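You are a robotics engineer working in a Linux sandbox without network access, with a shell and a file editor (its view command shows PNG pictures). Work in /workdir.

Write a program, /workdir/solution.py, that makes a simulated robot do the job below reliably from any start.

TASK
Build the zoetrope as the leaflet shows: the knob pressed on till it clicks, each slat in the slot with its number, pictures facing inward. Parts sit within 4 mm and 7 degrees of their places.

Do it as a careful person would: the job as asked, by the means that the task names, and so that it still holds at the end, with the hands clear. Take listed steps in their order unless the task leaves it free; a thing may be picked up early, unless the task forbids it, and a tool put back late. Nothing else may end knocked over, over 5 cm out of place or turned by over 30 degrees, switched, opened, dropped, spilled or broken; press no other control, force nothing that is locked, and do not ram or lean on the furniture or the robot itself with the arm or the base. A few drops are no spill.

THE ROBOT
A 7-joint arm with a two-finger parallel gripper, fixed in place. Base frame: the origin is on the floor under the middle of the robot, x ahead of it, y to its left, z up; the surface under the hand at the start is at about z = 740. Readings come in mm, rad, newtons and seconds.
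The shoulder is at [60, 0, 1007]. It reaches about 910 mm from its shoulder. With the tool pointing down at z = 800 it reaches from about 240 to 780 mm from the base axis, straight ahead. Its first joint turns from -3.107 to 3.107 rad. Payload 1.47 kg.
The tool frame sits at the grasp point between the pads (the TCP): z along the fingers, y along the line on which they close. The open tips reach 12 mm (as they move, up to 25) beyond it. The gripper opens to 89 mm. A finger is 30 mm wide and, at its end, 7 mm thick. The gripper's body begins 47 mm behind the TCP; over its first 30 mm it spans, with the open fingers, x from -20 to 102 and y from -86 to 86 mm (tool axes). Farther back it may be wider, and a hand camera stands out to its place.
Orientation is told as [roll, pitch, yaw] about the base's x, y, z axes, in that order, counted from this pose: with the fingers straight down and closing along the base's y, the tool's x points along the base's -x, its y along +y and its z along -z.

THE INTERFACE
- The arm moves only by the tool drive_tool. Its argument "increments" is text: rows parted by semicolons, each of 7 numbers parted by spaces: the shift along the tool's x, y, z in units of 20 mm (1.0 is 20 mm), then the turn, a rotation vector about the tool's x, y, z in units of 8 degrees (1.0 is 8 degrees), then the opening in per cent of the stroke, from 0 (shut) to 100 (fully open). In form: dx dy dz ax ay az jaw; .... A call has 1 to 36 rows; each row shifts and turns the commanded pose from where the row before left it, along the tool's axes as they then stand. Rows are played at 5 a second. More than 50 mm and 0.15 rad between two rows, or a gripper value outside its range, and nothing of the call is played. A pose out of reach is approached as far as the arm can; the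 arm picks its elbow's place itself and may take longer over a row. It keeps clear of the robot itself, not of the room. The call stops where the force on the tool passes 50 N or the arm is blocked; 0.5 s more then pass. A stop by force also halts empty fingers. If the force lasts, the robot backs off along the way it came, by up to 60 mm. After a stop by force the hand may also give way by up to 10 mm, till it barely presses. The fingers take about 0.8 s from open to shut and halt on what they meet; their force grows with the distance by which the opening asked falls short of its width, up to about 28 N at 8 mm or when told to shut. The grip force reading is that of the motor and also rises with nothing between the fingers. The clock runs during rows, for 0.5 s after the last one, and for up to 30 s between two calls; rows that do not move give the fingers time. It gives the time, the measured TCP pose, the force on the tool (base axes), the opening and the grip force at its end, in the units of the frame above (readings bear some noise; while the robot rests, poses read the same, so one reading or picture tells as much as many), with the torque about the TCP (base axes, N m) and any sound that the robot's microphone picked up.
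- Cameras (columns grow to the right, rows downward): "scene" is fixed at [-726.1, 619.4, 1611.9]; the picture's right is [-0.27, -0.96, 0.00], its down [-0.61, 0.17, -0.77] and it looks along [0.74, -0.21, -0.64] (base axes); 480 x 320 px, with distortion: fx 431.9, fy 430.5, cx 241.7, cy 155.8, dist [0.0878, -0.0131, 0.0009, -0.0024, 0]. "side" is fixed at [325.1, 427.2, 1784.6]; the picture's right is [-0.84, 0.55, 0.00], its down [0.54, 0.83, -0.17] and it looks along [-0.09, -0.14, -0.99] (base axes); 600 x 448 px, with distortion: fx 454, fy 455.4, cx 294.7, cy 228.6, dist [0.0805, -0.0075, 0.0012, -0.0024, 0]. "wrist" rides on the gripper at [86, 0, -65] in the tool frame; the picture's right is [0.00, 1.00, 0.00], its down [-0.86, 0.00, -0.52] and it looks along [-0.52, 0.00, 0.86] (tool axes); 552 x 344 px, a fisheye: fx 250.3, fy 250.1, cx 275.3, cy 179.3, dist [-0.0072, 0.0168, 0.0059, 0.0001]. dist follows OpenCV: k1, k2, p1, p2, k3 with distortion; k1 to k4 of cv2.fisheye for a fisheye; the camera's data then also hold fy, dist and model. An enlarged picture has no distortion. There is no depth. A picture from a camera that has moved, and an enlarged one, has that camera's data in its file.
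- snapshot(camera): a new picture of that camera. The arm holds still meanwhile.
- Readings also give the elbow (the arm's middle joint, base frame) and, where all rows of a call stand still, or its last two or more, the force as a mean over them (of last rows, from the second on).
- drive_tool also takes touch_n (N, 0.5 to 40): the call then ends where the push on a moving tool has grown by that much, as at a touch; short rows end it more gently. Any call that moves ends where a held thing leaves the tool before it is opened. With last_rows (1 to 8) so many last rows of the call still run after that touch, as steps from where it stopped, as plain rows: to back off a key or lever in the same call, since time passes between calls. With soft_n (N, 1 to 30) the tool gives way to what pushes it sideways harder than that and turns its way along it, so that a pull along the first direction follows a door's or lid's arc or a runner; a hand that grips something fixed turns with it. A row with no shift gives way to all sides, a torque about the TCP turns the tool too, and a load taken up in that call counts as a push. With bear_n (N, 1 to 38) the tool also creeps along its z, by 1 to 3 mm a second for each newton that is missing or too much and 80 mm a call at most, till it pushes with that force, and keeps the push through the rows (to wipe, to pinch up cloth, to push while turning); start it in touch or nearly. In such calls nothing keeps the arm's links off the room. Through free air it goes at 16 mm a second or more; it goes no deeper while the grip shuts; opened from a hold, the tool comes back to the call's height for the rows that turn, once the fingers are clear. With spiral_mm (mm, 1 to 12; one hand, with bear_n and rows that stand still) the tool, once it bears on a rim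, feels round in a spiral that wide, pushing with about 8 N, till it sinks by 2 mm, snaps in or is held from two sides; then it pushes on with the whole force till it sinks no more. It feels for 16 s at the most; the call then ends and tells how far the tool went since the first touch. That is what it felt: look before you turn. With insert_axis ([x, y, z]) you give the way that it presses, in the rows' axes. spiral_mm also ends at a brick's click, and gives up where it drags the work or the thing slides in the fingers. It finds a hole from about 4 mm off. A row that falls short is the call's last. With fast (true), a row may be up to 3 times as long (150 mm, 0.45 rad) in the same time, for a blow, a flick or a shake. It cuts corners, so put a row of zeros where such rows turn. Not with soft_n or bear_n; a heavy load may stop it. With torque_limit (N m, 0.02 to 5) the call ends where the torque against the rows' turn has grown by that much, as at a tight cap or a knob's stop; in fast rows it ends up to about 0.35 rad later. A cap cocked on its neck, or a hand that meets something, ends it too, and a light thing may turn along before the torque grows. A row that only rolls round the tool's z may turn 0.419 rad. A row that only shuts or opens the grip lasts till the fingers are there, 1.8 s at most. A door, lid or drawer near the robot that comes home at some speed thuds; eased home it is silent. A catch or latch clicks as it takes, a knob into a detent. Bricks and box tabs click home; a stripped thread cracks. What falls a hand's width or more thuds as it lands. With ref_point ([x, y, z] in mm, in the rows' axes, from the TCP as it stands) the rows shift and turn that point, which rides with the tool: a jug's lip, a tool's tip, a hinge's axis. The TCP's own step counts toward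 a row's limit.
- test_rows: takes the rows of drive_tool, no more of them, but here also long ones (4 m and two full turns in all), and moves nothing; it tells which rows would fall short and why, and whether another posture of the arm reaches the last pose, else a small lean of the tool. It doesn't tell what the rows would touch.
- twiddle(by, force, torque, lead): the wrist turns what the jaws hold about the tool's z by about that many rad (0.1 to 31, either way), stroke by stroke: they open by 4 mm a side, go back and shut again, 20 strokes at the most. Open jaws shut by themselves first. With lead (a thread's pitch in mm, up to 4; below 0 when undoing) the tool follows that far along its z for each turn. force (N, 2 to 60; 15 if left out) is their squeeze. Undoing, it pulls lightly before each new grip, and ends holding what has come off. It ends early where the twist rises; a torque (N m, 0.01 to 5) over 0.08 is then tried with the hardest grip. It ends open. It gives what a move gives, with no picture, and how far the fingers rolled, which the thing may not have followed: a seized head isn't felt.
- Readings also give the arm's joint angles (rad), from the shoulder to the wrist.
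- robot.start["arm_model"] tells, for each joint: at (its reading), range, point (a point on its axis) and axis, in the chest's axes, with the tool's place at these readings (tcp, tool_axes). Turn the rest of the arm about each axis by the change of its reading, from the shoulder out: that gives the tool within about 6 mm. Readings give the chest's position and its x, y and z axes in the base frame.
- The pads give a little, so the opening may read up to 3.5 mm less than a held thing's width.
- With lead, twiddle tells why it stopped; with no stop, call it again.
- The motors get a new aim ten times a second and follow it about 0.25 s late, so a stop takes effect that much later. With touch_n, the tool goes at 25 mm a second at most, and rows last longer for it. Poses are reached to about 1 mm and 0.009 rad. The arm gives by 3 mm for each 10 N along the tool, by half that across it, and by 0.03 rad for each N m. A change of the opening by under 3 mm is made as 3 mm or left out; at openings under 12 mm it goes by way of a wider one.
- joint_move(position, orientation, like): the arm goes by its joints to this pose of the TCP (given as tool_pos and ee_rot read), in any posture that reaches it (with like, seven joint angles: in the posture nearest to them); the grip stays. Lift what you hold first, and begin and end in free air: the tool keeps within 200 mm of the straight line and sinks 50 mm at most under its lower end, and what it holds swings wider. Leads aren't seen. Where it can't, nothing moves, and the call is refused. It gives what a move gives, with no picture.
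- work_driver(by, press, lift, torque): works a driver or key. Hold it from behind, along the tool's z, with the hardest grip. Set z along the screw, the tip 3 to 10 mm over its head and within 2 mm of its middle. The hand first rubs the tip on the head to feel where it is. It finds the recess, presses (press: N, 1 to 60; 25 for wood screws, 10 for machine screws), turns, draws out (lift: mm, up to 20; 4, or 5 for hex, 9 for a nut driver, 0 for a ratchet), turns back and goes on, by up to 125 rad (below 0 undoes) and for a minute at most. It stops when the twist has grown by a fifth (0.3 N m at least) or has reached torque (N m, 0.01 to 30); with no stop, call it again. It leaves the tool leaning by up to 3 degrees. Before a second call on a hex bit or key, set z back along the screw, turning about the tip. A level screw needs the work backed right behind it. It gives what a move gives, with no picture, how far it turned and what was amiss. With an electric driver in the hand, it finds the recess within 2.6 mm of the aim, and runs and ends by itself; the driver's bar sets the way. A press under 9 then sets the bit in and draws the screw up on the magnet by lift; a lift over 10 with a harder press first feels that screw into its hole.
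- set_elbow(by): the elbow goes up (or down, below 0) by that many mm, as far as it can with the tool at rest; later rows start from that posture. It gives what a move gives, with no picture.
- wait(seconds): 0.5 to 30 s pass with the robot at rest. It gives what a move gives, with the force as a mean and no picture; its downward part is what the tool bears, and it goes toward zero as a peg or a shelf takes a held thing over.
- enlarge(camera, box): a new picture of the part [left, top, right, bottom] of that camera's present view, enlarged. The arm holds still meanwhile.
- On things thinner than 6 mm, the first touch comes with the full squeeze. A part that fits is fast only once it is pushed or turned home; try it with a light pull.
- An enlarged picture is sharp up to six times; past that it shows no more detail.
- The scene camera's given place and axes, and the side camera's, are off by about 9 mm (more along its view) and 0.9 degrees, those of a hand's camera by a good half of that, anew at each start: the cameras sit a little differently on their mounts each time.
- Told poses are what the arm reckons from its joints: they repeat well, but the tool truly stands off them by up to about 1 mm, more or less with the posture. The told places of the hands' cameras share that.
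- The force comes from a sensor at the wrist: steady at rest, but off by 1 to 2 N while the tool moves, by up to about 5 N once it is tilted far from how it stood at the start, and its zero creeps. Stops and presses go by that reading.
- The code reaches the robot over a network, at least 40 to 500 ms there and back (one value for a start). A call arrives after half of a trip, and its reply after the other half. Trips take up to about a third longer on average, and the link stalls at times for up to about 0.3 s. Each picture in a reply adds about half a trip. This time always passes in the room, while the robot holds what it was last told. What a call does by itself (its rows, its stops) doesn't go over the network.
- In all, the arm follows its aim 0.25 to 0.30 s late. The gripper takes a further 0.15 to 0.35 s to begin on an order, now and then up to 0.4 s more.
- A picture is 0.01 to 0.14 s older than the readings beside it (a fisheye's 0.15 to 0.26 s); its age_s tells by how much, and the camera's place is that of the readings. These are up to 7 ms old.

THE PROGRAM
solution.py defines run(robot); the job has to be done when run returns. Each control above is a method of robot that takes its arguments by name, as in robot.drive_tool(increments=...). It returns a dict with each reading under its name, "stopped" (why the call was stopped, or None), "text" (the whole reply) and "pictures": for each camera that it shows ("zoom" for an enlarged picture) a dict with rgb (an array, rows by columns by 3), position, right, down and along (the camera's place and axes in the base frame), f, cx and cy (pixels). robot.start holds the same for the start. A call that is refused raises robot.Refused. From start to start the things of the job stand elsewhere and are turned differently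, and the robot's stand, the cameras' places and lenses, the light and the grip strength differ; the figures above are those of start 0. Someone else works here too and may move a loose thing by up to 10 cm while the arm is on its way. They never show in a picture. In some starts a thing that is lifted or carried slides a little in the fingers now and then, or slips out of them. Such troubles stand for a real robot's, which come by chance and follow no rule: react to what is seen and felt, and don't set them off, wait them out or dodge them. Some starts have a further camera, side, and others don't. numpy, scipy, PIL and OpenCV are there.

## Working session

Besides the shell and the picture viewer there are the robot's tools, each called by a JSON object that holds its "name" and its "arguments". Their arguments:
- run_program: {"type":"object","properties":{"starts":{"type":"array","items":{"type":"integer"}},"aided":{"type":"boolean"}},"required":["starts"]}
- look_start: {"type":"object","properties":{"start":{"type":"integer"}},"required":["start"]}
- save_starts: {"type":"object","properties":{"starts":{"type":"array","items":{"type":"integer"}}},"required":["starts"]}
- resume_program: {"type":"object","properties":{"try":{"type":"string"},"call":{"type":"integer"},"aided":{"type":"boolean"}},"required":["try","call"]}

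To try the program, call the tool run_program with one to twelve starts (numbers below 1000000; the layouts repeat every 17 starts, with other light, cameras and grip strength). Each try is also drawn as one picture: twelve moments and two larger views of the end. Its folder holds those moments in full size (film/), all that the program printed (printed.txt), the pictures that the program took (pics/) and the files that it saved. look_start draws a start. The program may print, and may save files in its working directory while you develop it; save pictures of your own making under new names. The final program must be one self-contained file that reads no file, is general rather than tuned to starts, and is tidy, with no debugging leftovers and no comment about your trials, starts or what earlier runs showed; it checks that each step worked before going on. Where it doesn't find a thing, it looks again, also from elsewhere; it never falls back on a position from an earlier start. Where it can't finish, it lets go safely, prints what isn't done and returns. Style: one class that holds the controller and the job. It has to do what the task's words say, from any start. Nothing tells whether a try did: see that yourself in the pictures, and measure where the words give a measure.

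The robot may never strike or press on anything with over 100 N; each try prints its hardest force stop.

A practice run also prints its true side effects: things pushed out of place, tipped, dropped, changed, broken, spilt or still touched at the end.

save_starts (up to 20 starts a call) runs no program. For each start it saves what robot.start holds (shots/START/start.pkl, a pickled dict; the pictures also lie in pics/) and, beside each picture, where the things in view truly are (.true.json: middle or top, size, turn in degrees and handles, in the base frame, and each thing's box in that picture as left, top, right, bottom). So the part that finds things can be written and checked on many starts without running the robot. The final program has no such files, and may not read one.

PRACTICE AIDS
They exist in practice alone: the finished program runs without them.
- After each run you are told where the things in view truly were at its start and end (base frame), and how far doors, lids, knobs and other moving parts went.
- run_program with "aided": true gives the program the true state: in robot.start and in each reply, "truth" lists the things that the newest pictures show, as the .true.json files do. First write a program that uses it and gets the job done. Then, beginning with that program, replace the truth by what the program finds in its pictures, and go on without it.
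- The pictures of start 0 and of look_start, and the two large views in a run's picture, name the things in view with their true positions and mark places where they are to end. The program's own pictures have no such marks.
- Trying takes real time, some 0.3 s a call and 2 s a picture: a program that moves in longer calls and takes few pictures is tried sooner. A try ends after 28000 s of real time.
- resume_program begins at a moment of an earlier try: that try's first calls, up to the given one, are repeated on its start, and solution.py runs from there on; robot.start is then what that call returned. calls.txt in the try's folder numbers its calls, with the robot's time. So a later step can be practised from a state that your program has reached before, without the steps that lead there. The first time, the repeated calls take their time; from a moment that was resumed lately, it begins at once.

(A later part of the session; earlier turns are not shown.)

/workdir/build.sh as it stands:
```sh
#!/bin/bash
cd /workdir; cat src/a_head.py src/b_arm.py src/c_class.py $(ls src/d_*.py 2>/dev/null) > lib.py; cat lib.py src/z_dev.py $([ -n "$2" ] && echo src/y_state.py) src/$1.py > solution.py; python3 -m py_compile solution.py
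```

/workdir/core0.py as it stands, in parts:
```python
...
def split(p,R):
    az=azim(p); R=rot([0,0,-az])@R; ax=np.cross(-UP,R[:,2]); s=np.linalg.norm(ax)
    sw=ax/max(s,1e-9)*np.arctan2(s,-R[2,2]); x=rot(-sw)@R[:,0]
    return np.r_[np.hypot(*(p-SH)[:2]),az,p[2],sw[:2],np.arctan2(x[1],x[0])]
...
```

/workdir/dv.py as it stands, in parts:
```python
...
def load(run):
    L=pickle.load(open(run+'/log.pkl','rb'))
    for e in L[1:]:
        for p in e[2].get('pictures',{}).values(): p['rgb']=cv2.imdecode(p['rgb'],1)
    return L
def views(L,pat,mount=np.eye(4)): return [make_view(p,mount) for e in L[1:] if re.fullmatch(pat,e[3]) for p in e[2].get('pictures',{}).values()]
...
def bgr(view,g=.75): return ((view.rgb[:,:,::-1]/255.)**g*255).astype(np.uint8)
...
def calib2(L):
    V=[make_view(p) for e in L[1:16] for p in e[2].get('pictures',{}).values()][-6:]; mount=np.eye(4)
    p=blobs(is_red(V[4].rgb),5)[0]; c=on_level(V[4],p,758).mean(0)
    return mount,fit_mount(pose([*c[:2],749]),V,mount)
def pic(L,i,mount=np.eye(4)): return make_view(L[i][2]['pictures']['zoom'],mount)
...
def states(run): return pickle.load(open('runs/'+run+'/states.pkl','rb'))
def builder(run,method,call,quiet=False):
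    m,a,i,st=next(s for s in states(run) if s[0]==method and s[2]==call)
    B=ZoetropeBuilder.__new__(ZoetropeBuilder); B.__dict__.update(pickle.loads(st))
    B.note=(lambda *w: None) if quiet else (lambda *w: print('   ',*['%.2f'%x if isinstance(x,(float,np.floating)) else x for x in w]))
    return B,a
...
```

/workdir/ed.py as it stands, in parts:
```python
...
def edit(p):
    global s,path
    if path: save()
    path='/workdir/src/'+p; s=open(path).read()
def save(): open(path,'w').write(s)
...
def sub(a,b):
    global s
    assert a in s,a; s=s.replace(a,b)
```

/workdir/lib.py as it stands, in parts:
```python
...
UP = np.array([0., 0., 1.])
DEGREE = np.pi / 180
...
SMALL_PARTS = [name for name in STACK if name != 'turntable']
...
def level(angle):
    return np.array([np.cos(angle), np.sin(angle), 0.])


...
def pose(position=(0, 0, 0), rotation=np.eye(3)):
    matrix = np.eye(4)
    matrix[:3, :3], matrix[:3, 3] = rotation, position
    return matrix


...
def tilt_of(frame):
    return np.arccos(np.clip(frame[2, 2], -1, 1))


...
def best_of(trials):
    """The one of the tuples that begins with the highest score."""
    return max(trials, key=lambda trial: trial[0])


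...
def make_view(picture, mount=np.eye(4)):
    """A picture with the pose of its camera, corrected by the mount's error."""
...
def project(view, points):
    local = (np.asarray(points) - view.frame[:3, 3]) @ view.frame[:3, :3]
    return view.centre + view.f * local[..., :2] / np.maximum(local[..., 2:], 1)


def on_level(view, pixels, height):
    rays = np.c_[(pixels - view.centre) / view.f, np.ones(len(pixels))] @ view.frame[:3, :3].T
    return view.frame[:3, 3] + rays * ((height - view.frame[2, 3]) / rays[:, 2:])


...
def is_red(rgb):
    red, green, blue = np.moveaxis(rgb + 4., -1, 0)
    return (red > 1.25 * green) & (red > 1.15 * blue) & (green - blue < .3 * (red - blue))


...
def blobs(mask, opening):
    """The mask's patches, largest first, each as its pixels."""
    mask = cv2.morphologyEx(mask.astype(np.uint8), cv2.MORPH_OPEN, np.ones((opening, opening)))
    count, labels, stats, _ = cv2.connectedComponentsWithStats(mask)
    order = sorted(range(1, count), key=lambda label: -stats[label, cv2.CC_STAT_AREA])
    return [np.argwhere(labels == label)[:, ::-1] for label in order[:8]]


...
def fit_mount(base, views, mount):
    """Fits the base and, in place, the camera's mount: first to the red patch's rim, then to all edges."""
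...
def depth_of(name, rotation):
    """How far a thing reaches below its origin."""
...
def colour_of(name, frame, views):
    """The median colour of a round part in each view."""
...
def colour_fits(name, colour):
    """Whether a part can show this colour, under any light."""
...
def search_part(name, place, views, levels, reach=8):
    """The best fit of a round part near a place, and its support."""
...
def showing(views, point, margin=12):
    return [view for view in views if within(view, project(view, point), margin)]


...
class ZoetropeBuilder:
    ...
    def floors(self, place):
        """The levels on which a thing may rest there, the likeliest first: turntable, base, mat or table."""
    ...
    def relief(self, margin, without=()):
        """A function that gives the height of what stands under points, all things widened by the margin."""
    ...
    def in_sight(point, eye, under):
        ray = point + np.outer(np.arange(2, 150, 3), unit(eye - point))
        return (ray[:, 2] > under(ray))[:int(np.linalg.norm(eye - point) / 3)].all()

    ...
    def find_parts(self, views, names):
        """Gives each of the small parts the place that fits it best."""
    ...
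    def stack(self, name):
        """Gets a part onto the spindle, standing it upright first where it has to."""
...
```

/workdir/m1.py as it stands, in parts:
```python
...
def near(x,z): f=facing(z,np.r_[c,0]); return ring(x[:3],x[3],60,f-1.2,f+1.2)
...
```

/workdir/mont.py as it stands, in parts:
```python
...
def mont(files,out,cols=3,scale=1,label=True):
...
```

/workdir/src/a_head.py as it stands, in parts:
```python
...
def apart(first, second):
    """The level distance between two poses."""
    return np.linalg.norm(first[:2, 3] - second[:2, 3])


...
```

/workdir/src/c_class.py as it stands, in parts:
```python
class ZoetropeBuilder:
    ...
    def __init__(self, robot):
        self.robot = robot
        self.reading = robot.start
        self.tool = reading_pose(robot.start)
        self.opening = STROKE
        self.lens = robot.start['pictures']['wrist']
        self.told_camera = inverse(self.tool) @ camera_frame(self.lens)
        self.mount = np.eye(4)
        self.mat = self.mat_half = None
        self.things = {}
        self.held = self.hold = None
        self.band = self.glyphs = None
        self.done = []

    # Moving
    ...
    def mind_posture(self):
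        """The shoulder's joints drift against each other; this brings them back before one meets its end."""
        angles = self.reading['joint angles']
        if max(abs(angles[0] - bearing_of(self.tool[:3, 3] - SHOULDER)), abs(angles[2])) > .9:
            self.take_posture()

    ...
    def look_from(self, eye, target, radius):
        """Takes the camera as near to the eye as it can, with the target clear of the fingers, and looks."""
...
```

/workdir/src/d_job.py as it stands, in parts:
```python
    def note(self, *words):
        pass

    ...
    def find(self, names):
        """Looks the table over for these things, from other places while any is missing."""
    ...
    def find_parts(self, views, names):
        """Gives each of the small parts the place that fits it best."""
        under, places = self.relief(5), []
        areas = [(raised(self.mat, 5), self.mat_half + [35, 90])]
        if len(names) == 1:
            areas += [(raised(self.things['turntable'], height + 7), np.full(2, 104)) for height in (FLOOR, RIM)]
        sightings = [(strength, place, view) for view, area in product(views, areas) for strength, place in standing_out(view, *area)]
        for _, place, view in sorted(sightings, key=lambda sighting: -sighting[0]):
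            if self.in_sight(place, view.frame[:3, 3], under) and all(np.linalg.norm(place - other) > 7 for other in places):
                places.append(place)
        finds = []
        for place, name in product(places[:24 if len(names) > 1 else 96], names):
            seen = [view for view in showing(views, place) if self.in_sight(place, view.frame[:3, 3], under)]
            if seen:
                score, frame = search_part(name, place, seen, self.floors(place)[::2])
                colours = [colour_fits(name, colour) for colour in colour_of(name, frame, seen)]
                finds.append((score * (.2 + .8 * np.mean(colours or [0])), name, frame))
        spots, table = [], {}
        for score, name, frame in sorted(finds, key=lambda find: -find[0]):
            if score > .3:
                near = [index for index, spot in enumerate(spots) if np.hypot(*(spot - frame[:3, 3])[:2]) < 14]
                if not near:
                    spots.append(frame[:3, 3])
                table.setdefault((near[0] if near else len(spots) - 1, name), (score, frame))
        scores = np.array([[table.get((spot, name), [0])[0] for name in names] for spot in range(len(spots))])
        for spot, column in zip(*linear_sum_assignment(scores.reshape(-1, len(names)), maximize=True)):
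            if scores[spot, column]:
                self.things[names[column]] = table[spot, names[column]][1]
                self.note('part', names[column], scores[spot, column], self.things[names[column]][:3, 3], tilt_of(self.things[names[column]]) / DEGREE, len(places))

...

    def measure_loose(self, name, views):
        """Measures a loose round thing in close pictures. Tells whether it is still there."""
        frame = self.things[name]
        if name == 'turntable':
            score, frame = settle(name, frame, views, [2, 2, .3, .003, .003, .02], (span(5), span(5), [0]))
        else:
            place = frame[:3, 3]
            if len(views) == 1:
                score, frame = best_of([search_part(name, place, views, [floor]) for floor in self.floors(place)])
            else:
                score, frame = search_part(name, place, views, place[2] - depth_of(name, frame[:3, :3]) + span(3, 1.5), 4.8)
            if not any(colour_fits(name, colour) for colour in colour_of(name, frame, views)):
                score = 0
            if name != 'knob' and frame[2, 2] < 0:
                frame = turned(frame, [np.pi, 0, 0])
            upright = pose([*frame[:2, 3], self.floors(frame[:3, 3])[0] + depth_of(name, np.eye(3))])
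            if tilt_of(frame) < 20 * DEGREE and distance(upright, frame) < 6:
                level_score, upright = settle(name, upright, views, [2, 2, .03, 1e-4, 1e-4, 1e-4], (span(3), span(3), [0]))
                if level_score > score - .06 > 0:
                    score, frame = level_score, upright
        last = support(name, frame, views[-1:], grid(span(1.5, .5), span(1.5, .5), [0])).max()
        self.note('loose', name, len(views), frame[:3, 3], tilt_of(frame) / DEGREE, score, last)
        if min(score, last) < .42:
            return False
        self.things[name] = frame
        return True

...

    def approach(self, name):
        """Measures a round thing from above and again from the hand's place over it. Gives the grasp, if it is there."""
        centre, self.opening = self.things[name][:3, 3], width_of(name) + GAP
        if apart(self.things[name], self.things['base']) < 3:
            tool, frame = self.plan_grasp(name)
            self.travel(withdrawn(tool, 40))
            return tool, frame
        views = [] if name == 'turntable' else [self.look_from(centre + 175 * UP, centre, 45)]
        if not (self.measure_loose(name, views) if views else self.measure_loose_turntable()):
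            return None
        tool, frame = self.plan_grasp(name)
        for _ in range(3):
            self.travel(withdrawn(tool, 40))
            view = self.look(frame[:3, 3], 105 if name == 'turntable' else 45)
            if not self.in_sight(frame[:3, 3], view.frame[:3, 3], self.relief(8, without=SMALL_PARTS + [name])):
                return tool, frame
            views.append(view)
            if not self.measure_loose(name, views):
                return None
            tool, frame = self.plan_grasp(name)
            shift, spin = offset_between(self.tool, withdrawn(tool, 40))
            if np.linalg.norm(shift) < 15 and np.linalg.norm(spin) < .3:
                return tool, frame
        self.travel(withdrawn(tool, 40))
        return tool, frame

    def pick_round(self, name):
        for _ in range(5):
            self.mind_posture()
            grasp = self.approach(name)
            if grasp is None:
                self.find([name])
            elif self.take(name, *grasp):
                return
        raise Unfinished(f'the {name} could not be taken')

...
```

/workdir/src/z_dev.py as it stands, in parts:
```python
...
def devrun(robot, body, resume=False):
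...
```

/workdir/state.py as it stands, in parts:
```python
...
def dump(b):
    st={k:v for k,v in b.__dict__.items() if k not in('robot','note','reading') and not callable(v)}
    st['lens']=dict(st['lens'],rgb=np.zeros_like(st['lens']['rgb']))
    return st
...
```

```bash
cd /workdir && sed -n '/^def colour_of/,/^def rough_turntable/p' src/a_head.py | head -190; ls runs/027_start61/pics | head -40 | tr '\n' ' '
```

```text
def colour_of(name, frame, views):
    """The median colour of a round part in each view."""
    radius, bottom, top = ROUND[name][0][-1]
    rings = [(radius + BORE) / 2 * level(angle) + height * UP
             for angle, height in grid(np.arange(24) * np.pi / 12, np.linspace(bottom, top, 3))]
    colours = []
    for view in views:
        pixels = project(view, carry(frame, rings))
        columns, rows = np.rint(pixels[within(view, pixels)]).astype(int).T
        if len(rows):
            colours.append(np.median(view.rgb[rows, columns], 0))
    return colours


def colour_fits(name, colour):
    """Whether a part can show this colour, under any light."""
    red, green, blue = colour + 6
    if name == 'knob':
        return red > 1.12 * green and red > 1.08 * blue and green - blue < .4 * (red - blue)
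    if name == 'sleeve':
        return blue > 1.15 * green and blue > 1.3 * red
    if name == 'weight':
        return blue < .8 * min(red, green) and red < 1.6 * green or green > 200
    spread = max(red, green, blue) / min(red, green, blue)
    return spread < 1.5 and (name == 'bearing' or green > 90)


def search_part(name, place, views, levels, reach=8):
    """The best fit of a round part near a place, and its support."""
    steps = span(reach, 1.6)
    shifts = grid(steps, steps, levels)
    trials = []
    for rotation in attitudes(name):
        frame = pose([*place[:2], depth_of(name, rotation)], rotation)
        centre = pose(shifts.mean(0)) @ frame
        scores = support(name, centre, views, shifts - shifts.mean(0), slack=.8)
        trials.append((scores.max(), pose(shifts[scores.argmax()]) @ frame))
    trials.sort(key=lambda trial: -trial[0])
    best_by_tilt = {round(tilt_of(frame)): rank for rank, (_, frame) in reversed(list(enumerate(trials)))}
    fits = []
    for rank in {0, 1, 2, *best_by_tilt.values()}:
        frame = fit(name, trials[rank][1], views, [1, 1, 1, .1, .1, 1e-4])
        sunk = min(levels) - frame[2, 3] + depth_of(name, frame[:3, :3])
        upturned = frame[2, 2] < -.9  # Its outline holds an upright knob's, and more.
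        fits.append((support(name, frame, views)[0] * (1 + .15 * upturned) - .04 * max(sunk - 3, 0), frame))
    return best_of(fits)


def settle(name, frame, views, spread, steps, keep=None):
    """Fits a thing that may be off its pose by the steps along its own axes. Gives the support too."""
    shifts = grid(*steps) @ frame[:3, :3].T
    scores = support(name, frame, views, shifts, .6, keep)
    fits = [fit(name, start, views, spread, (1.2, 1, .7, .5, .5), keep)
            for start in (frame, pose(shifts[scores.argmax()]) @ frame)]
    return best_of((support(name, frame, views, keep=keep)[0], frame) for frame in fits)


def leaned(frame, angle):
    """A slat's pose, tipped about its foot."""
    foot = pose((5 - SLAT[2] / 2) * UP)
    return turned(frame @ foot, [angle, 0, 0]) @ inverse(foot)


def settle_standing(frame, view, steps, keep):
    """Fits a slat that stands in a slot, in which it may lean. Gives the support too."""
    plain = is_plain(view.rgb)
    shifts = grid(*steps) @ frame[:3, :3].T
    inner = grid(span(18, 6), span(1, 2), [0, 39.5])
    trials = []
    for lean in span(7, .35) * DEGREE:
        leaning = leaned(frame, lean)
        scores = support('slat', leaning, [view], shifts, .3, keep)
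        scores *= .5 + .5 * sample(plain, view, carry(leaning, inner) + shifts[:, None]).mean(1)
        trials.append((scores.max(), pose(shifts[scores.argmax()]) @ leaning))
    return best_of(trials)


def settle_hanging(frame, view):
    """Fits a slat in the fingers by the narrow side that it shows: its long edges, then its two ends."""
    score, across = settle('slat side', frame, [view], [.001, 2, .001, .02, .001, .001], ([0], span(2, .4), [0]))
    frame = across if score > .3 else frame
    side = np.sign(carry(inverse(frame), view.frame[:3, 3])[0])
    ends = grid([side * SLAT[0] / 2], span(.7, .7), span(SLAT[2] / 2, SLAT[2]))
    along = unit(np.diff(project(view, carry(frame, ends[:2])), axis=0))[0]
    edges = (edge_field(view, 1) * (along @ [1, -1j]) ** 2).real
    shifts = grid(span(3, .2), [0], np.arange(-15, 3, .2))
    scores = sample(edges, view, carry(frame, ends + shifts[:, None])).mean(1)
    return frame @ pose(shifts[np.argmax(scores - .03 * shifts[:, 0] ** 2 - .008 * np.abs(shifts[:, 2]))])


def showing(views, point, margin=12):
    return [view for view in views if within(view, project(view, point), margin)]


def scan_slats(views, mat, half):
    """Poses of upright slats on the mat with their support, the clearest first."""
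    greens = [is_green(view.rgb) for view in views]

    def upper(points, _view):
        return points[:, 2] > mat[2, 3] + 30

    def hides_mat(frame):
        hidden = [0]
        for view, green in zip(views, greens):
            pixels = project(view, carry(frame, grid(span(15, 10), [0], span(30, 10))))
            columns, rows = np.rint(pixels[within(view, pixels)]).astype(int).T
            hidden += list(~green[rows, columns])
        return np.mean(hidden) ** 2

    steps = np.arange(-21, 21, 1.5)
    shifts = grid(steps, steps, [0]) @ mat[:3, :3].T
    trials = []
    for tile in grid(*(np.arange(21 - size, size + 20, 42) for size in half), [SLAT[2] / 2]):
        frame = pose(carry(mat, tile), mat[:3, :3] @ turn(-np.pi / 2 * UP))
        scores = support('slat', frame, showing(views, frame[:3, 3] + 35 * UP), shifts, .8, upper)
        frame = pose(shifts[scores.argmax()]) @ frame
        trials.append((scores.max() * hides_mat(frame), frame))
    fits = []
    for _, frame in sorted(trials, key=lambda trial: -trial[0])[:50]:
        score, frame = settle('slat', frame, showing(views, frame[:3, 3] + 35 * UP), [2, 2, .5, .01, .003, .02],
                              (span(12), span(3), [0]), upper)
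        fits.append((score * hides_mat(frame), frame))
    found = []
    for score, frame in sorted(fits, key=lambda trial: -trial[0]):
        if all(distance(frame, other) > 45 for _, other in found):
            found.append((score, frame))
    return found


def search_slat(views, evidence, floor, seed=0):
    """The pose in which a slat covers most of the evidence for it (1) and least against it (below 0)."""
    sightings = [(on_level(view, np.argwhere(signs > 0)[:, ::-1], floor + height), signs[signs > 0])
                 for (view, signs), height in product(zip(views, evidence), (5, 35))]
    seeds, weights = map(np.concatenate, zip(*sightings))
    if not len(seeds):
        return 0, None
    random, count = np.random.default_rng(seed), 5000
    skin = grid(np.linspace(-19, 19, 6), [0], np.linspace(-39, 39, 11))
    spread = np.array([14, 14, 5, .35, .2, .1])
    trials = np.c_[random.choice(seeds[:, :2], count, p=weights / weights.sum()), random.uniform(-MAT_THICKNESS, 4, count),
                   random.uniform(-np.pi, np.pi, count), random.uniform(-1, np.pi / 2, count).clip(0), np.zeros(count)]
    trials[::10, 2] = random.uniform(0, 70, count // 10)
    trials[::7, 5] = random.uniform(-np.pi / 2, np.pi / 2, len(trials[::7]))
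    for stage in range(12):
        trials += random.normal(size=trials.shape) * spread * .78 ** stage
        trials[:, 2] = trials[:, 2].clip(-MAT_THICKNESS - 2)
        rotations = Rotation.from_euler('ZXY', trials[:, 3:]).as_matrix() @ turn([-np.pi / 2, 0, 0])
        centres = np.c_[trials[:, :2], floor + trials[:, 2] + np.abs(rotations[:, 2]) @ SLAT / 2]
        points = centres[:, None] + skin @ rotations.transpose(0, 2, 1)
        scores = -trials[:, 2].clip(0) / 400
        for view, signs in zip(views, evidence):
            sight = unit(view.frame[:3, 3] - centres)
            area = np.abs(np.einsum('ni,nij->nj', sight, rotations)) @ (SLAT[1] / SLAT)
            scores += sample(signs, view, points).clip(-(stage + 1) / 6).mean(1) * (area + .1)
        order = np.argsort(-scores)
        trials = np.repeat(trials[order[:count // 10]], 10, 0)
    return scores[order[0]], pose(centres[order[0]], rotations[order[0]])


def turn_right_way(frame, views):
    """Of the four like poses of a slat, the one that has its picture and its number where they show."""
    def brightness(frame, view, heights, share):
        points = carry(frame, grid(span(15), [0], np.arange(*heights)))
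        return np.percentile(np.log(sample(view.rgb.min(2), view, points) + 20.), share)

    def likeness(frame):
        total = .3 * frame[2, 2]
        for view in showing(views, frame[:3, 3]):
            facing = -unit(view.frame[:3, 3] - frame[:3, 3]) @ frame[:3, 1]
            total += facing * (brightness(frame, view, (-20, 20), 75) - np.log(130))
            total += abs(facing) * (brightness(frame, view, (26, 38), 96) - brightness(frame, view, (-38, -26), 96))
        return total

    return max((turned(frame, np.pi * axis) for axis in np.eye(4, 3)), key=likeness)


def rough_turntable(views, mat, half):
000_scene.json 000_scene.png 000_side.json 000_side.png 000_wrist.json 000_wrist.png 006_zoom.json 006_zoom.png 010_zoom.json 010_zoom.png 014_zoom.json 014_zoom.png 017_zoom.json 017_zoom.png 021_zoom.json 021_zoom.png 024_zoom.json 024_zoom.png 028_zoom.json 028_zoom.png 033_zoom.json 033_zoom.png 036_zoom.json 036_zoom.png 040_zoom.json 040_zoom.png 043_zoom.json 043_zoom.png 048_zoom.json 048_zoom.png 052_zoom.json 052_zoom.png 055_zoom.json 055_zoom.png 059_zoom.json 059_zoom.png 062_zoom.json 062_zoom.png 067_zoom.json 067_zoom.png 
```

```bash
cd /workdir && sed -n 1,68p src/a_head.py && sed -n '/^def is_green/,/^def size_of/p;/^def support/,/^def edge_offsets/p;/^def standing_out/,/^def colour_of/p' src/a_head.py
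```

```text
"""Builds the zoetrope: collar, bearing, turntable, weight, sleeve, knob, twelve slats.

Lengths are in mm and angles in rad. A pose is a 4 x 4 matrix in the base frame. Every
thing is measured by fitting its outline to enlarged pictures of the wrist camera.
"""
from contextlib import suppress
from functools import lru_cache
from itertools import product
from types import SimpleNamespace

import cv2
import numpy as np
from scipy.ndimage import gaussian_filter, maximum_filter, median_filter
from scipy.optimize import least_squares, linear_sum_assignment
from scipy.spatial.transform import Rotation

UP = np.array([0., 0., 1.])
DEGREE = np.pi / 180

# The robot
SHOULDER = np.array([60., 0., 1007.])
ARM_LENGTH, WRIST_BACK, WRIST_OFFSET = 641, 247, 76
HEADING_LIMIT = 152 * DEGREE
POSTURE = (-.2, 0, 2.05, 0, 1.29, 0)
FINGERS_DOWN = np.diag([-1., 1., -1.])
STROKE = 88.8

# The kit. A round thing is a list of cylinders (radius, bottom, top) about its own z,
# and of further circles (radius, height) that show on its faces.
TABLE_LEVEL, MAT_THICKNESS = 740, 9
BORE, FILLET = 4.3, 1.4
SPINDLE_TOP, BOSS_TOP, BASE_RADIUS = 117, 33.7, 60
ROUND = {
    'collar': ([(11, -5, 5)], [(BORE, -5), (BORE, 5)]),
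    'bearing': ([(13, -4.5, 4.5)], [(r, h) for r in (BORE, 7, 10.5) for h in (-4.5, 4.5)]),
    'weight': ([(22, -5, 5)], [(BORE, -5), (BORE, 5)]),
    'sleeve': ([(9, -7, 7)], [(BORE, -7), (BORE, 7)]),
    'knob': ([(9, -17.5, -4.5), (12.95, -4.5, 4.4)], [(BORE, -17.5)]),
    'turntable': ([(15, -17, 7)], [(BORE, 7)]),
    'base': ([(BASE_RADIUS, 0, 9.5), (4, BOSS_TOP, SPINDLE_TOP - 2)], [(13, BOSS_TOP), (3, SPINDLE_TOP)]),
}
FLOOR, RIM = -17, -3.6
BULK = {'turntable': [(93.5, -22, RIM)], 'base': [(40, 0, 17), (19, 0, BOSS_TOP)]}
SLOT_RADIUS, SLOT_EDGES, NUMBER_RADIUS = 85, (78.1, 81.5, 88.5, 91.8), 64
STACK = ['collar', 'bearing', 'turntable', 'weight', 'sleeve', 'knob']
SMALL_PARTS = [name for name in STACK if name != 'turntable']
SLAT, HOLDER = np.array([40., 3., 80.]), np.array([50., 13.5, 12.])
PICTURE_SIDE, PICTURE_BOTTOM, PICTURE_TOP = 19, -24.5, 39
SLATS = [f'slat {number}' for number in range(1, 13)]
HOLDERS = [f'holder {number}' for number in range(1, 13)]
SLAT_ORDER = [f'slat {number}' for number in (1, 2, 3, 4, 5, 6, 12, 11, 10, 9, 8, 7)]

# The handling
GAP, HOVER, MOST_LEAN, ELBOW_ROOM = 13, 46, 34 * DEGREE, 135
SLAT_OPENING, SLAT_OVERLAP, SLAT_RISE, SLAT_HOVER, SLAT_ASIDE = 14, 24, 55, 104, 25
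MOST_SLANT, LIFT = 62 * DEGREE, 32


class Unfinished(Exception):
    """A step that could not be done."""


class Dropped(Exception):
    """The held thing has left the fingers."""


# Geometry

def is_green(rgb):
    red, green, blue = np.moveaxis(cv2.GaussianBlur(rgb, (0, 0), 1) + 4., -1, 0)
    return (green > 1.13 * red) & (green > .93 * blue) & (green > 30)


def is_red(rgb):
    red, green, blue = np.moveaxis(rgb + 4., -1, 0)
    return (red > 1.25 * green) & (red > 1.15 * blue) & (green - blue < .3 * (red - blue))


def is_plain(rgb):
    """Black, grey or white, under any light."""
    red, green, blue = np.moveaxis(cv2.GaussianBlur(rgb, (0, 0), 1) + 10., -1, 0)
    return (green < 1.1 * red) & (red < 1.2 * blue) & (red < 1.15 * green)


def sample(image, view, points, outside=0):
    """What an image of the view's size holds where the points show."""
    pixels = project(view, points)
    shown = within(view, pixels)
    columns, rows = np.moveaxis(np.rint(pixels * shown[..., None]).astype(int), -1, 0)
    return np.where(shown, image[rows, columns], outside)


def silhouette(view, pieces):
    """The pixels that convex pieces cover, each given by its points."""
    mask = np.zeros(view.rgb.shape[:2], np.uint8)
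    for points in pieces:
        points = points[(points - view.frame[:3, 3]) @ view.frame[:3, 2] > 10]
        if len(points):
            cv2.fillConvexPoly(mask, cv2.convexHull(np.rint(project(view, points)).astype(np.int32)), 1)
    return mask > 0


def blobs(mask, opening):
    """The mask's patches, largest first, each as its pixels."""
    mask = cv2.morphologyEx(mask.astype(np.uint8), cv2.MORPH_OPEN, np.ones((opening, opening)))
    count, labels, stats, _ = cv2.connectedComponentsWithStats(mask)
    order = sorted(range(1, count), key=lambda label: -stats[label, cv2.CC_STAT_AREA])
    return [np.argwhere(labels == label)[:, ::-1] for label in order[:8]]


def smoothed(view):
    if 'smooth' not in view.cache:
        view.cache['smooth'] = cv2.GaussianBlur(16 * np.sqrt(view.rgb + np.float32(6)), (0, 0), 1)
    return view.cache['smooth']


def edge_field(view, blur):
    """Per pixel a complex number: its size tells how clear an edge is, its angle twice the normal's."""
    blur = round(max(blur, .6) * 2) / 2
    if blur not in view.cache:
        dy, dx = np.gradient(smoothed(view), axis=(0, 1))
        energy = (dx * dx + dy * dy).sum(2)
        field = ((dx + 1j * dy) ** 2).sum(2) / (energy + 4 + 6 * np.median(energy))
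        view.cache[blur] = gaussian_filter(field.astype(np.complex64), blur)
    return view.cache[blur]


# Outlines

def size_of(name):
def support(name, frame, views, shifts=np.zeros((1, 3)), slack=0., keep=None):
    """How well the pictures' edges bear out a thing's outline (1 at best), for each shift of it."""
    total, count = np.zeros(len(shifts)), np.zeros(len(shifts))
    centre = frame[:3, 3]
    for view in views:
        _, pixels, normals = outline(name, frame, view, keep)
        field = edge_field(view, slack * pixels_per_mm(view, centre))
        pixels = pixels + (project(view, centre + shifts) - project(view, centre))[:, None]
        shown = within(view, pixels)
        columns, rows = np.moveaxis(np.rint(pixels * shown[..., None]).astype(int), -1, 0)
        directions = (normals @ [1, -1j]) ** 2
        sectors = np.rint(np.angle(directions) * 3 / np.pi).astype(int) % 6
        weights = 1 / (np.bincount(sectors)[sectors] + 5)
        total += ((field[rows, columns] * directions).real * shown) @ weights
        count += np.maximum(shown @ weights, .3 * weights.sum())
    return total / np.maximum(count, .1)


def edge_offsets(view, pixels, normals, reach):
def standing_out(view, plane, half):
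    """Places on the plane that differ from their surroundings both along and across it."""
    image, shown, local = flatten(view, plane, *(2 * half), .5)
    lab = cv2.cvtColor(image, cv2.COLOR_RGB2LAB) * np.float32([.6, 1.5, 1.5])
    contrast = np.min([np.linalg.norm(lab - median_filter(lab, size), axis=2)
                       for size in ((55, 1, 1), (1, 55, 1))], 0)
    contrast = np.minimum(contrast, 35) * shown * np.where(is_green(image), .25, 1)
    found = []
    for size in (2.2, 6):
        strength = gaussian_filter(contrast, size)
        peaks = (strength == maximum_filter(strength, 11)) & (strength > 8)
        found += zip(strength[peaks], carry(plane, local[peaks]))
    return found


def attitudes(name):
    """The ways in which a round part may lie."""
    found = []
    for tilt in range(0, 181 if name == 'knob' else 91, 15):
        count = max(round(18 * np.sin(tilt * DEGREE)), 1)
        sweep = np.pi if tilt == 90 and name != 'knob' else 2 * np.pi
        found += [turn(level(angle) * tilt * DEGREE) for angle in np.arange(count) * sweep / count]
    return found


def depth_of(name, rotation):
    """How far a thing reaches below its origin."""
    if name not in ROUND:
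        return np.abs(rotation[2]) @ SLAT / 2
    upright = rotation[2, 2]
    return max(radius * np.sqrt(max(1 - upright ** 2, 0)) - end * upright
               for radius, *ends in ROUND[name][0] + BULK.get(name, []) for end in ends)


def colour_of(name, frame, views):
```

```bash
cd /workdir && cat > /tmp/u1.py <<'E'
from dv import *
run='027_start61'
L=load('runs/'+run)
print([(m,a if m!='find' else len(a[0]),i) for m,a,i,_ in states(run)])
B,a=builder(run,'pick_round',78)
V=[pic(L,i,B.mount) for i in (28,33,36) if L[i][2].get('pictures')]
print([i for i in range(len(L)) if L[i][2].get('pictures')][:20])
E
python3 /tmp/u1.py 2>&1 | tail -5; PYTHONPATH=/workdir python3 /tmp/u1.py 2>&1 | tail -5; cat pp.py mont.py
```

```text
[('find', 18, 23), ('stack', ('collar',), 78), ('pick_round', ('collar',), 78), ('find', 1, 84), ('find', 1, 100), ('find', 1, 116), ('find', 1, 132), ('find', 1, 148)]
[0, 5, 8, 11, 14, 17, 20, 23, 27, 30, 33, 36, 40, 43, 46, 49, 52, 56, 59, 62]
  File "/workdir/dv.py", line 2, in <module>
    from lib import *
  File "/workdir/lib.py", line 11, in <module>
    import cv2
ModuleNotFoundError: No module named 'cv2'
import sys
from dv import *
# pp.py RUN:call ... -> v/m.png
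ims=[];cache={}
for a in sys.argv[1:]:
    r,cs=a.split(':'); L=cache.setdefault(r,None) or load('runs/'+r); cache[r]=L
    for c in cs.split(','):
        c=int(c)
        while not L[c][2].get('pictures'): c-=1
        im=bgr(pic(L,c)); im=cv2.resize(im,None,fx=480/max(im.shape),fy=480/max(im.shape),interpolation=cv2.INTER_AREA)
        o=np.zeros((480,480,3),np.uint8); o[:im.shape[0],:im.shape[1]]=im
        cv2.putText(o,f'{r[-7:]}:{c}',(5,18),0,.55,(0,255,255),2); ims.append(o)
while len(ims)%3: ims.append(np.zeros_like(ims[0]))
cv2.imwrite('v/m.png',np.vstack([np.hstack(ims[i:i+3]) for i in range(0,len(ims),3)]))
import sys,cv2,numpy as np
def mont(files,out,cols=3,scale=1,label=True):
    ims=[]
    for f in files:
        im=cv2.imread(f) if isinstance(f,str) else f
        if scale!=1: im=cv2.resize(im,None,fx=scale,fy=scale,interpolation=cv2.INTER_CUBIC if scale>1 else cv2.INTER_AREA)
        im=im.copy()
        if label and isinstance(f,str): cv2.putText(im,f.split('/')[-1][:-4],(3,14),0,0.5,(255,0,255),1)
        ims.append(im)
    h=max(i.shape[0] for i in ims); w=max(i.shape[1] for i in ims)
    ims=[cv2.copyMakeBorder(i,0,h-i.shape[0],0,w-i.shape[1],0) for i in ims]
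    while len(ims)%cols: ims.append(np.zeros_like(ims[0]))
    cv2.imwrite(out,np.vstack([np.hstack(ims[i:i+cols]) for i in range(0,len(ims),cols)]))
if __name__=='__main__':
    mont(sys.argv[4:],sys.argv[1],int(sys.argv[2]),float(sys.argv[3]))
```

```bash
cd /workdir && cat > /tmp/u1.py <<'E'
from dv import *
run='027_start61'
L=load('runs/'+run)
B,a=builder(run,'pick_round',78)
V=[pic(L,i,B.mount) for i in (27,30,33,36)]
for n in SMALL_PARTS: B.things.pop(n)
under=B.relief(5)
ims=[]
for nm,place in (('collar',[215,375,754]),('bearing',[393,560,754]),('weight',[77,568,754])):
    place=np.array(place,float)
    seen=[v for v in showing(V,place) if B.in_sight(place,v.frame[:3,3],under)]
    print(nm,len(seen),B.floors(place))
    for name in ('collar','bearing','weight'):
        s,f=search_part(name,place,seen,B.floors(place)[::2])
        cols=colour_of(name,f,seen)
        print('  ',name,'%.2f'%s,f[:3,3],'%.0f'%(tilt_of(f)/DEGREE),[(c.astype(int).tolist(),bool(colour_fits(name,c))) for c in cols])
    for v in (seen+seen+seen)[:3]:
        ims.append(cv2.resize(cv2.getRectSubPix(bgr(v,1),(90,90),tuple(map(float,project(v,place)))),(300,300),interpolation=cv2.INTER_CUBIC))
mont(ims,'v/m.png',3)
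t=time.time();B.find_parts(V,SMALL_PARTS);print(time.time()-t)
E
python3 /tmp/u1.py 2>&1 | tail -30
```

```text
collar 1 [740.44 744.94 749.44]
   collar 0.48 [214.41 377.1  752.7 ] 90 [([253, 254, 241], True)]
   bearing 0.60 [219.71 383.83 754.04] 75 [([164, 152, 119], True)]
   weight 0.33 [206.4  368.07 772.27] 72 [([102, 91, 82], False)]
bearing 3 [749.44]
   collar 0.83 [391.77 561.13 753.05] 8 [([105, 100, 91], True), ([116, 106, 101], True), ([97, 87, 79], True)]
   bearing 0.90 [392.11 561.2  754.38] 1 [([83, 91, 76], True), ([90, 81, 75], True), ([81, 74, 67], True)]
   weight 0.33 [387.12 559.67 759.76] 23 [([111, 134, 113], False), ([106, 127, 106], False), ([95, 106, 89], False)]
weight 1 [749.44 744.94 740.44]
   collar 0.27 [ 75.36 569.55 757.05] 16 [([255, 255, 247], True)]
   bearing 0.21 [ 83.3  572.13 753.32] 89 [([255, 255, 254], True)]
   weight 0.97 [ 73.56 568.31 746.28] 9 [([255, 255, 245], True)]
    part sleeve 0.93 [292.47 494.15 756.73] 1.36 43
    part knob 0.92 [312.36 434.32 767.41] 1.50 43
    part collar 0.84 [391.87 561.04 753.08] 8.11 43
    part weight 0.69 [ 80.35 572.29 765.08] 19.97 43
    part bearing 0.60 [221.24 385.88 763.19] 74.83 43
26.29121232032776
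```

View /workdir/v/m.png

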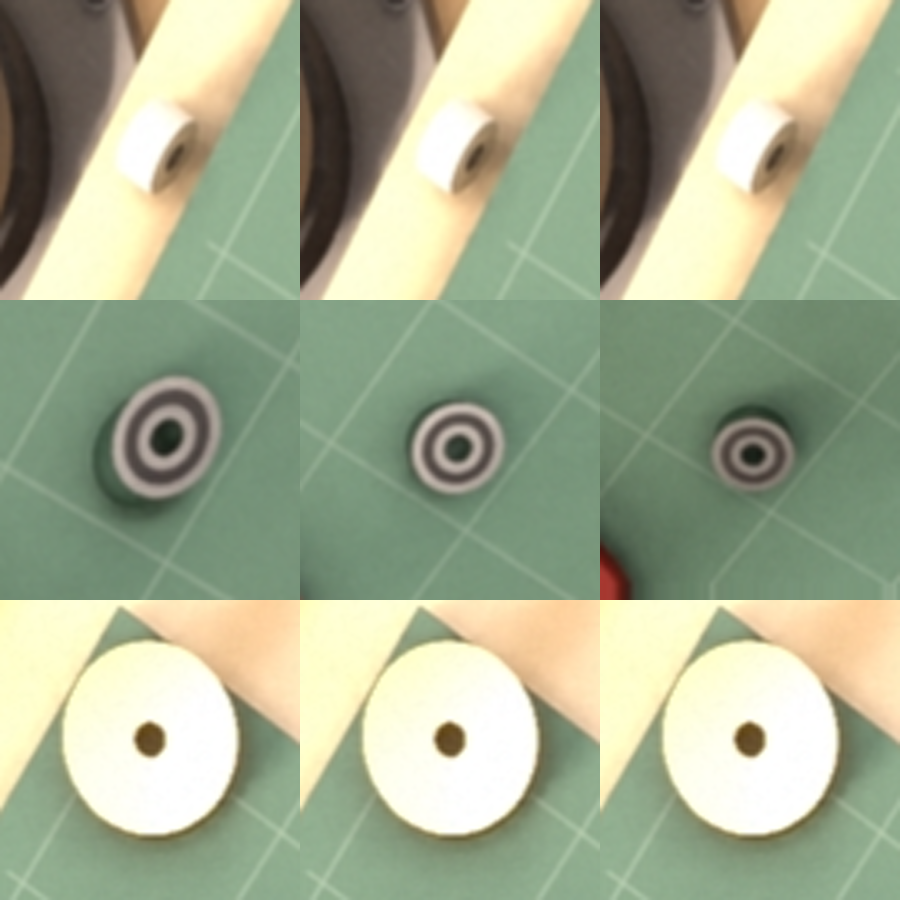

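```bash
cd /workdir && cat > /tmp/u2.py <<'E'
from dv import *
import multiprocessing as mp
def match(name,place,views,levels):
    s,f=search_part(name,place,views,levels)
    cols=colour_of(name,f,views)
    return s*(.2+.8*np.mean([colour_fits(name,c) for c in cols] or [0])),(f,s,cols)
def job(run):
    L=load(run); mount,base=calib2(L); out=[]
    for l in open(run+'/notes.txt'):
        m=re.match(r'\[(\d+)\] loose (\w+) 1 \[(.*?)\] (\S+) (\S+)',l)
        if not m or m[2]=='turntable': continue
        i=int(m[1]); place=np.array(m[3].split(),float); v=pic(L,i,mount)
        if float(m[5])<.42 and 'start61' not in run: continue
        fl=[base[2,3]] if float(m[4])<1 and abs(place[2]-depth_of(m[2],np.eye(3))-base[2,3])<2 else base[2,3]-np.array([0,4.5,9])
        R={n:best_of([match(n,place,[v],[f]) for f in fl]) for n in SMALL_PARTS}
        riv=max((n for n in R if n!=m[2]),key=lambda n:R[n][0])
        out.append((R[m[2]][0]-R[riv][0],run[5:],i,m[2],R[m[2]][0],riv,R[riv][0],float(m[4]),R[m[2]][1][2][0].astype(int).tolist(),R[riv][1][2][0].astype(int).tolist()))
    return out
runs=sorted(glob.glob('runs/027_*')+glob.glob('runs/016_*')+glob.glob('runs/019_*'))
with mp.Pool(2) as P: res=sum(P.map(job,runs,1),[])
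pickle.dump(res,open('/tmp/u2.pkl','wb'))
print(len(res))
for r in sorted(res)[:32]: print('%.2f %s %d %s %.2f vs %s %.2f tilt %.0f'%r[:8],r[8],r[9])
E
time timeout 570 python3 /tmp/u2.py
```

```text
multiprocessing.pool.RemoteTraceback: 
"""
Traceback (most recent call last):
  File "/tmp/u2.py", line 8, in job
    L=load(run); mount,base=calib2(L); out=[]
                            ~~~~~~^^^
  File "/workdir/dv.py", line 34, in calib2
    p=blobs(is_red(V[4].rgb),5)[0]; c=on_level(V[4],p,758).mean(0)
                   ~^^^
IndexError: list index out of range
"""

The above exception was the direct cause of the following exception:

Traceback (most recent call last):
  File "/tmp/u2.py", line 20, in <module>
    with mp.Pool(2) as P: res=sum(P.map(job,runs,1),[])
                                  ~~~~~^^^^^^^^^^^^
IndexError: list index out of range

real	1m2.896s
user	2m0.149s
sys	0m2.338s
```

```bash
cd /workdir && cat >> dv.py <<'E'
def calib3(run,L):
    k=[int(m[1]) for m in (re.match(r'\[(\d+)\] cal ',l) for l in open(run+'/notes.txt')) if m][-1]
    V=[make_view(p) for e in L[1:k+1] for p in e[2].get('pictures',{}).values()][-6:]; mount=np.eye(4)
    p=blobs(is_red(V[4].rgb),5)[0]; c=on_level(V[4],p,758).mean(0)
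    return mount,fit_mount(pose([*c[:2],749]),V,mount)
E
sed -i 's/calib2(L)/calib3(run,L)/' /tmp/u2.py; time timeout 570 python3 /tmp/u2.py
```

```text
196
-0.79 027_start61 148 collar 0.20 vs bearing 0.99 tilt 21 [83, 75, 69] [75, 67, 63]
-0.79 027_start61 84 collar 0.20 vs bearing 0.99 tilt 21 [88, 77, 73] [81, 72, 69]
-0.79 027_start61 100 collar 0.20 vs bearing 0.99 tilt 21 [84, 76, 70] [74, 66, 62]
-0.79 027_start61 132 collar 0.20 vs bearing 0.99 tilt 21 [83, 74, 68] [74, 66, 62]
-0.79 027_start61 116 collar 0.20 vs bearing 0.99 tilt 21 [90, 82, 75] [77, 69, 65]
0.05 019_start31 129 weight 0.23 vs bearing 0.19 tilt 0 [245, 253, 192] [244, 253, 193]
0.12 016_start19 124 bearing 0.47 vs collar 0.34 tilt 90 [135, 116, 89] [140, 122, 96]
0.23 016_start32 69 bearing 0.99 vs collar 0.76 tilt 0 [87, 85, 83] [91, 90, 86]
0.23 027_start53 104 bearing 0.99 vs collar 0.76 tilt 0 [96, 93, 93] [97, 95, 94]
0.24 019_start43 89 bearing 0.99 vs collar 0.75 tilt 0 [101, 100, 103] [105, 103, 106]
0.24 019_start23 67 bearing 0.99 vs collar 0.75 tilt 0 [85, 80, 76] [90, 85, 81]
0.26 016_start18 67 bearing 0.99 vs collar 0.73 tilt 0 [85, 85, 86] [85, 85, 86]
0.26 027_start52 99 bearing 0.99 vs collar 0.73 tilt 0 [87, 86, 87] [89, 87, 87]
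0.27 019_start30 67 bearing 0.99 vs collar 0.72 tilt 0 [81, 82, 83] [85, 86, 86]
0.27 019_start37 67 bearing 0.99 vs collar 0.72 tilt 0 [88, 91, 99] [90, 93, 102]
0.27 027_start58 97 bearing 0.99 vs collar 0.72 tilt 0 [82, 83, 85] [86, 88, 89]
0.27 019_start37 79 bearing 0.99 vs collar 0.72 tilt 0 [90, 93, 101] [91, 93, 101]
0.28 016_start29 67 bearing 0.99 vs collar 0.71 tilt 0 [94, 92, 93] [96, 94, 94]
0.28 019_start31 77 bearing 0.99 vs collar 0.71 tilt 0 [87, 88, 92] [88, 89, 92]
0.28 027_start60 97 bearing 0.99 vs collar 0.70 tilt 0 [97, 96, 94] [100, 98, 96]
0.28 016_start28 69 bearing 0.99 vs collar 0.70 tilt 0 [104, 102, 100] [106, 105, 103]
0.30 027_start57 105 bearing 0.99 vs collar 0.69 tilt 0 [97, 101, 106] [101, 104, 110]
0.36 016_start44 73 collar 0.81 vs bearing 0.45 tilt 90 [231, 225, 223] [230, 225, 223]
0.40 016_start18 131 sleeve 0.89 vs collar 0.49 tilt 90 [63, 113, 193] [117, 147, 162]
0.44 019_start43 71 collar 0.99 vs bearing 0.55 tilt 0 [245, 248, 251] [244, 248, 251]
0.44 019_start31 61 collar 0.99 vs bearing 0.55 tilt 0 [249, 255, 255] [249, 255, 255]
0.44 027_start53 79 collar 0.99 vs bearing 0.55 tilt 0 [255, 255, 255] [255, 255, 255]
0.44 019_start43 51 collar 0.99 vs bearing 0.55 tilt 0 [244, 248, 252] [244, 248, 252]
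0.45 016_start19 51 collar 0.99 vs bearing 0.55 tilt 0 [240, 246, 246] [240, 245, 246]
0.45 016_start26 51 collar 0.99 vs bearing 0.54 tilt 0 [250, 252, 255] [250, 252, 254]
0.46 016_start28 53 collar 0.99 vs bearing 0.53 tilt 0 [255, 255, 254] [255, 255, 254]
0.46 016_start18 51 collar 0.99 vs bearing 0.53 tilt 0 [255, 255, 253] [255, 255, 253]
real	1m39.382s
user	3m4.959s
sys	0m2.926s
```

```bash
cd /workdir && python3 - <<'E'
import pickle
res=pickle.load(open('/tmp/u2.pkl','rb'))
print(sorted((r[8][1],round(r[7])) for r in res if r[3]=='collar' and r[0]>0))
print(sorted((r[8][1],round(r[7])) for r in res if r[3]=='bearing' and r[0]>0))
E
```

```text
[(197, 40), (218, 0), (219, 0), (221, 0), (221, 0), (225, 0), (225, 90), (235, 38), (237, 0), (237, 0), (239, 0), (240, 0), (241, 0), (242, 0), (245, 0), (245, 38), (246, 0), (246, 0), (246, 0), (247, 0), (248, 0), (248, 0), (248, 0), (252, 0), (254, 40), (255, 0), (255, 0), (255, 0), (255, 0), (255, 0), (255, 0), (255, 0), (255, 0), (255, 0), (255, 0)]
[(57, 25), (62, 28), (65, 0), (69, 0), (70, 0), (71, 0), (72, 0), (72, 0), (72, 0), (73, 0), (74, 25), (75, 0), (76, 0), (77, 28), (78, 0), (78, 0), (79, 0), (80, 0), (80, 0), (80, 0), (80, 0), (80, 0), (82, 0), (83, 0), (85, 0), (85, 0), (86, 0), (88, 0), (91, 0), (92, 0), (93, 0), (93, 0), (96, 0), (100, 0), (101, 0), (102, 0), (116, 90)]
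```

```bash
cd /workdir && cat ed.py && python3 - <<'E'
from ed import *
edit('a_head.py')
sub("(name == 'bearing' or green > 90)","(name == 'bearing' or green > 125)")
sub('''def settle(name, frame, views, spread, steps, keep=None):''','''def match_part(name, place, views, levels):
    """Like search_part, but a fit of the wrong colour counts for little."""
    score, frame = search_part(name, place, views, levels)
    colours = [colour_fits(name, colour) for colour in colour_of(name, frame, views)]
    return score * (.2 + .8 * np.mean(colours or [0])), frame


def settle(name, frame, views, spread, steps, keep=None):''')
save()
edit('d_job.py')
sub('''        finds = []
        for place, name in product(places[:24 if len(names) > 1 else 96], names):
            seen = [view for view in showing(views, place) if self.in_sight(place, view.frame[:3, 3], under)]
            if seen:
                score, frame = search_part(name, place, seen, self.floors(place)[::2])
                colours = [colour_fits(name, colour) for colour in colour_of(name, frame, seen)]
                finds.append((score * (.2 + .8 * np.mean(colours or [0])), name, frame))
        spots, table = [], {}
        for score, name, frame in sorted(finds, key=lambda find: -find[0]):
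''','''
        def match(name, place):
            seen = [view for view in showing(views, place) if self.in_sight(place, view.frame[:3, 3], under)]
            return name, *(match_part(name, place, seen, self.floors(place)[::2]) if seen else (0, None))

        finds = [match(name, place) for place, name in product(places[:24 if len(names) > 1 else 96], names)]
        finds += [match(name, frame[:3, 3]) for name, score, frame in finds if .4 < score < .85]
        spots, table = [], {}
        for name, score, frame in sorted(finds, key=lambda find: -find[1]):
''')
sub('''    def measure_loose(self, name, views):''','''    def recognise(self, name, view):
        """Fits every loose part to a close picture of this one's place. One that fits better is noted there instead."""
        place = self.things[name][:3, 3]
        fits = {other: best_of(match_part(other, place, [view], [floor]) for floor in self.floors(place))
                for other in SMALL_PARTS if other not in self.done}
        for other, (score, frame) in sorted(fits.items(), key=lambda item: -item[1][0]):
            if score > max(fits[name][0] + .1, .6) and apart(frame, self.things[other]) > 14:
                self.note('is other', name, other, score, fits[name][0])
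                self.things[other] = frame
                return 0, frame
        return fits[name]

    def measure_loose(self, name, views):''')
sub('''                score, frame = best_of([search_part(name, place, views, [floor]) for floor in self.floors(place)])
''','''                score, frame = self.recognise(name, views[0])
''')
save()
E
./build.sh x_full && python3 /tmp/u1.py 2>&1 | tail -7
```

```text
s=path=None
def edit(p):
    global s,path
    if path: save()
    path='/workdir/src/'+p; s=open(path).read()
def save(): open(path,'w').write(s)
def rep(a,b,new):
    global s
    i=s.index(a); j=s.index(b,i); s=s[:i]+new+s[j:]
def sub(a,b):
    global s
    assert a in s,a; s=s.replace(a,b)
   weight 0.97 [ 73.56 568.31 746.28] 9 [([255, 255, 245], True)]
    part weight 0.96 [ 74.5  567.96 751.05] 14.87 43
    part sleeve 0.93 [292.47 494.15 756.73] 1.36 43
    part knob 0.92 [312.36 434.32 767.41] 1.50 43
    part bearing 0.90 [392.14 561.03 754.5 ] 1.19 43
    part collar 0.54 [220.08 382.32 752.26] 74.61 43
26.889989137649536
```

```bash
cd /workdir && python3 - <<'E'
from ed import *
edit('c_class.py')
sub("        self.done = []\n","        self.done, self.misses = [], []\n")
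edit('d_job.py')
sub('''                table.setdefault((near[0] if near else len(spots) - 1, name), (score, frame))
''','''                misses = sum(other == name and apart(frame, missed) < 14 for other, missed in self.misses)
                table.setdefault((near[0] if near else len(spots) - 1, name), (score * .7 ** misses, frame))
''')
sub('''    def approach(self, name):''','''    def approach(self, name, aside):''')
sub('''self.look_from(centre + 175 * UP, centre, 45)]''','''self.look_from(centre + 175 * UP + aside, centre, 45)]''')
sub('''        for _ in range(5):
            self.mind_posture()
            grasp = self.approach(name)
            if grasp is None:
                self.find([name])''','''        for attempt in range(6):
            self.mind_posture()
            grasp = self.approach(name, 60 * (attempt > 1) * level(attempt * np.pi / 2))
            if grasp is None:
                self.misses.append((name, self.things[name]))
                self.find([name])''')
save()
E
cat mkstate.py; cat src/x_exp.py
```

```text
"""mkstate.py RUN METHOD CALL [RUN METHOD CALL ...]: y_state.py with states keyed by robot time"""
import sys,pickle,base64,zlib
out={}
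A=sys.argv[1:]
for run,method,call in zip(A[::3],A[1::3],A[2::3]):
    call=int(call); L=pickle.load(open('runs/'+run+'/log.pkl','rb'))
    m,a,i,st=next(s for s in pickle.load(open('runs/'+run+'/states.pkl','rb')) if s[0]==method and s[2]==call)
    st=pickle.loads(st); j=i
    while 'tool_pos' not in L[j][2]: j-=1
    st['reading']={k:v for k,v in L[j][2].items() if k!='pictures'}
    st['start0']={k:v for k,v in L[0][2].items() if k!='pictures'}; st['args']=(m,a)
    out[run]=st
    lines=open('runs/'+run+'/calls.txt').read().split('\n'); print(run,m,a,i,L[i][0],st['reading']['t'],[l for l in lines if l.startswith(f'{i} ')], len(L)-1, lines[-2])
open('src/y_state.py','w').write('import base64 as _b64, zlib as _z\nSTATE=%r\n'%base64.b64encode(zlib.compress(pickle.dumps(out))))
def body(b):
    m,a=b.args
    if m in('find','pick_round'):
        name=a[0][0] if m=='find' else a[0]
        if m=='find': b.find([name])
        b.stack(name)
        if name=='knob': b.press_knob()
    else:
        for _ in range(2):
            for name in [n for n in SLAT_ORDER if n not in b.done]:
                try: b.place_slat(name)
                except Unfinished as e: b.note('POSTPONED',e); b.put_down()
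            b.inspect()
            if len(b.done)==18: break
        b.note('done',len(b.done))
def run(robot): devrun(robot, body, True)
```

```bash
cd /workdir && cp src/x_exp.py src/x_exp_old.py && cat > src/x_exp.py <<'E'

def body(b):
    b.misses = []
    for name in ('collar', 'bearing'):
        b.stack(name); b.done.append(name)
def run(robot): devrun(robot, body, True)
E
python3 mkstate.py 027_start61 stack 78 && ./build.sh x_exp r
```

```text
027_start61 stack ('collar',) 78 enlarge 89.4 ['78 89.5 s enlarge'] 163 163 303.1 s drive_tool
```

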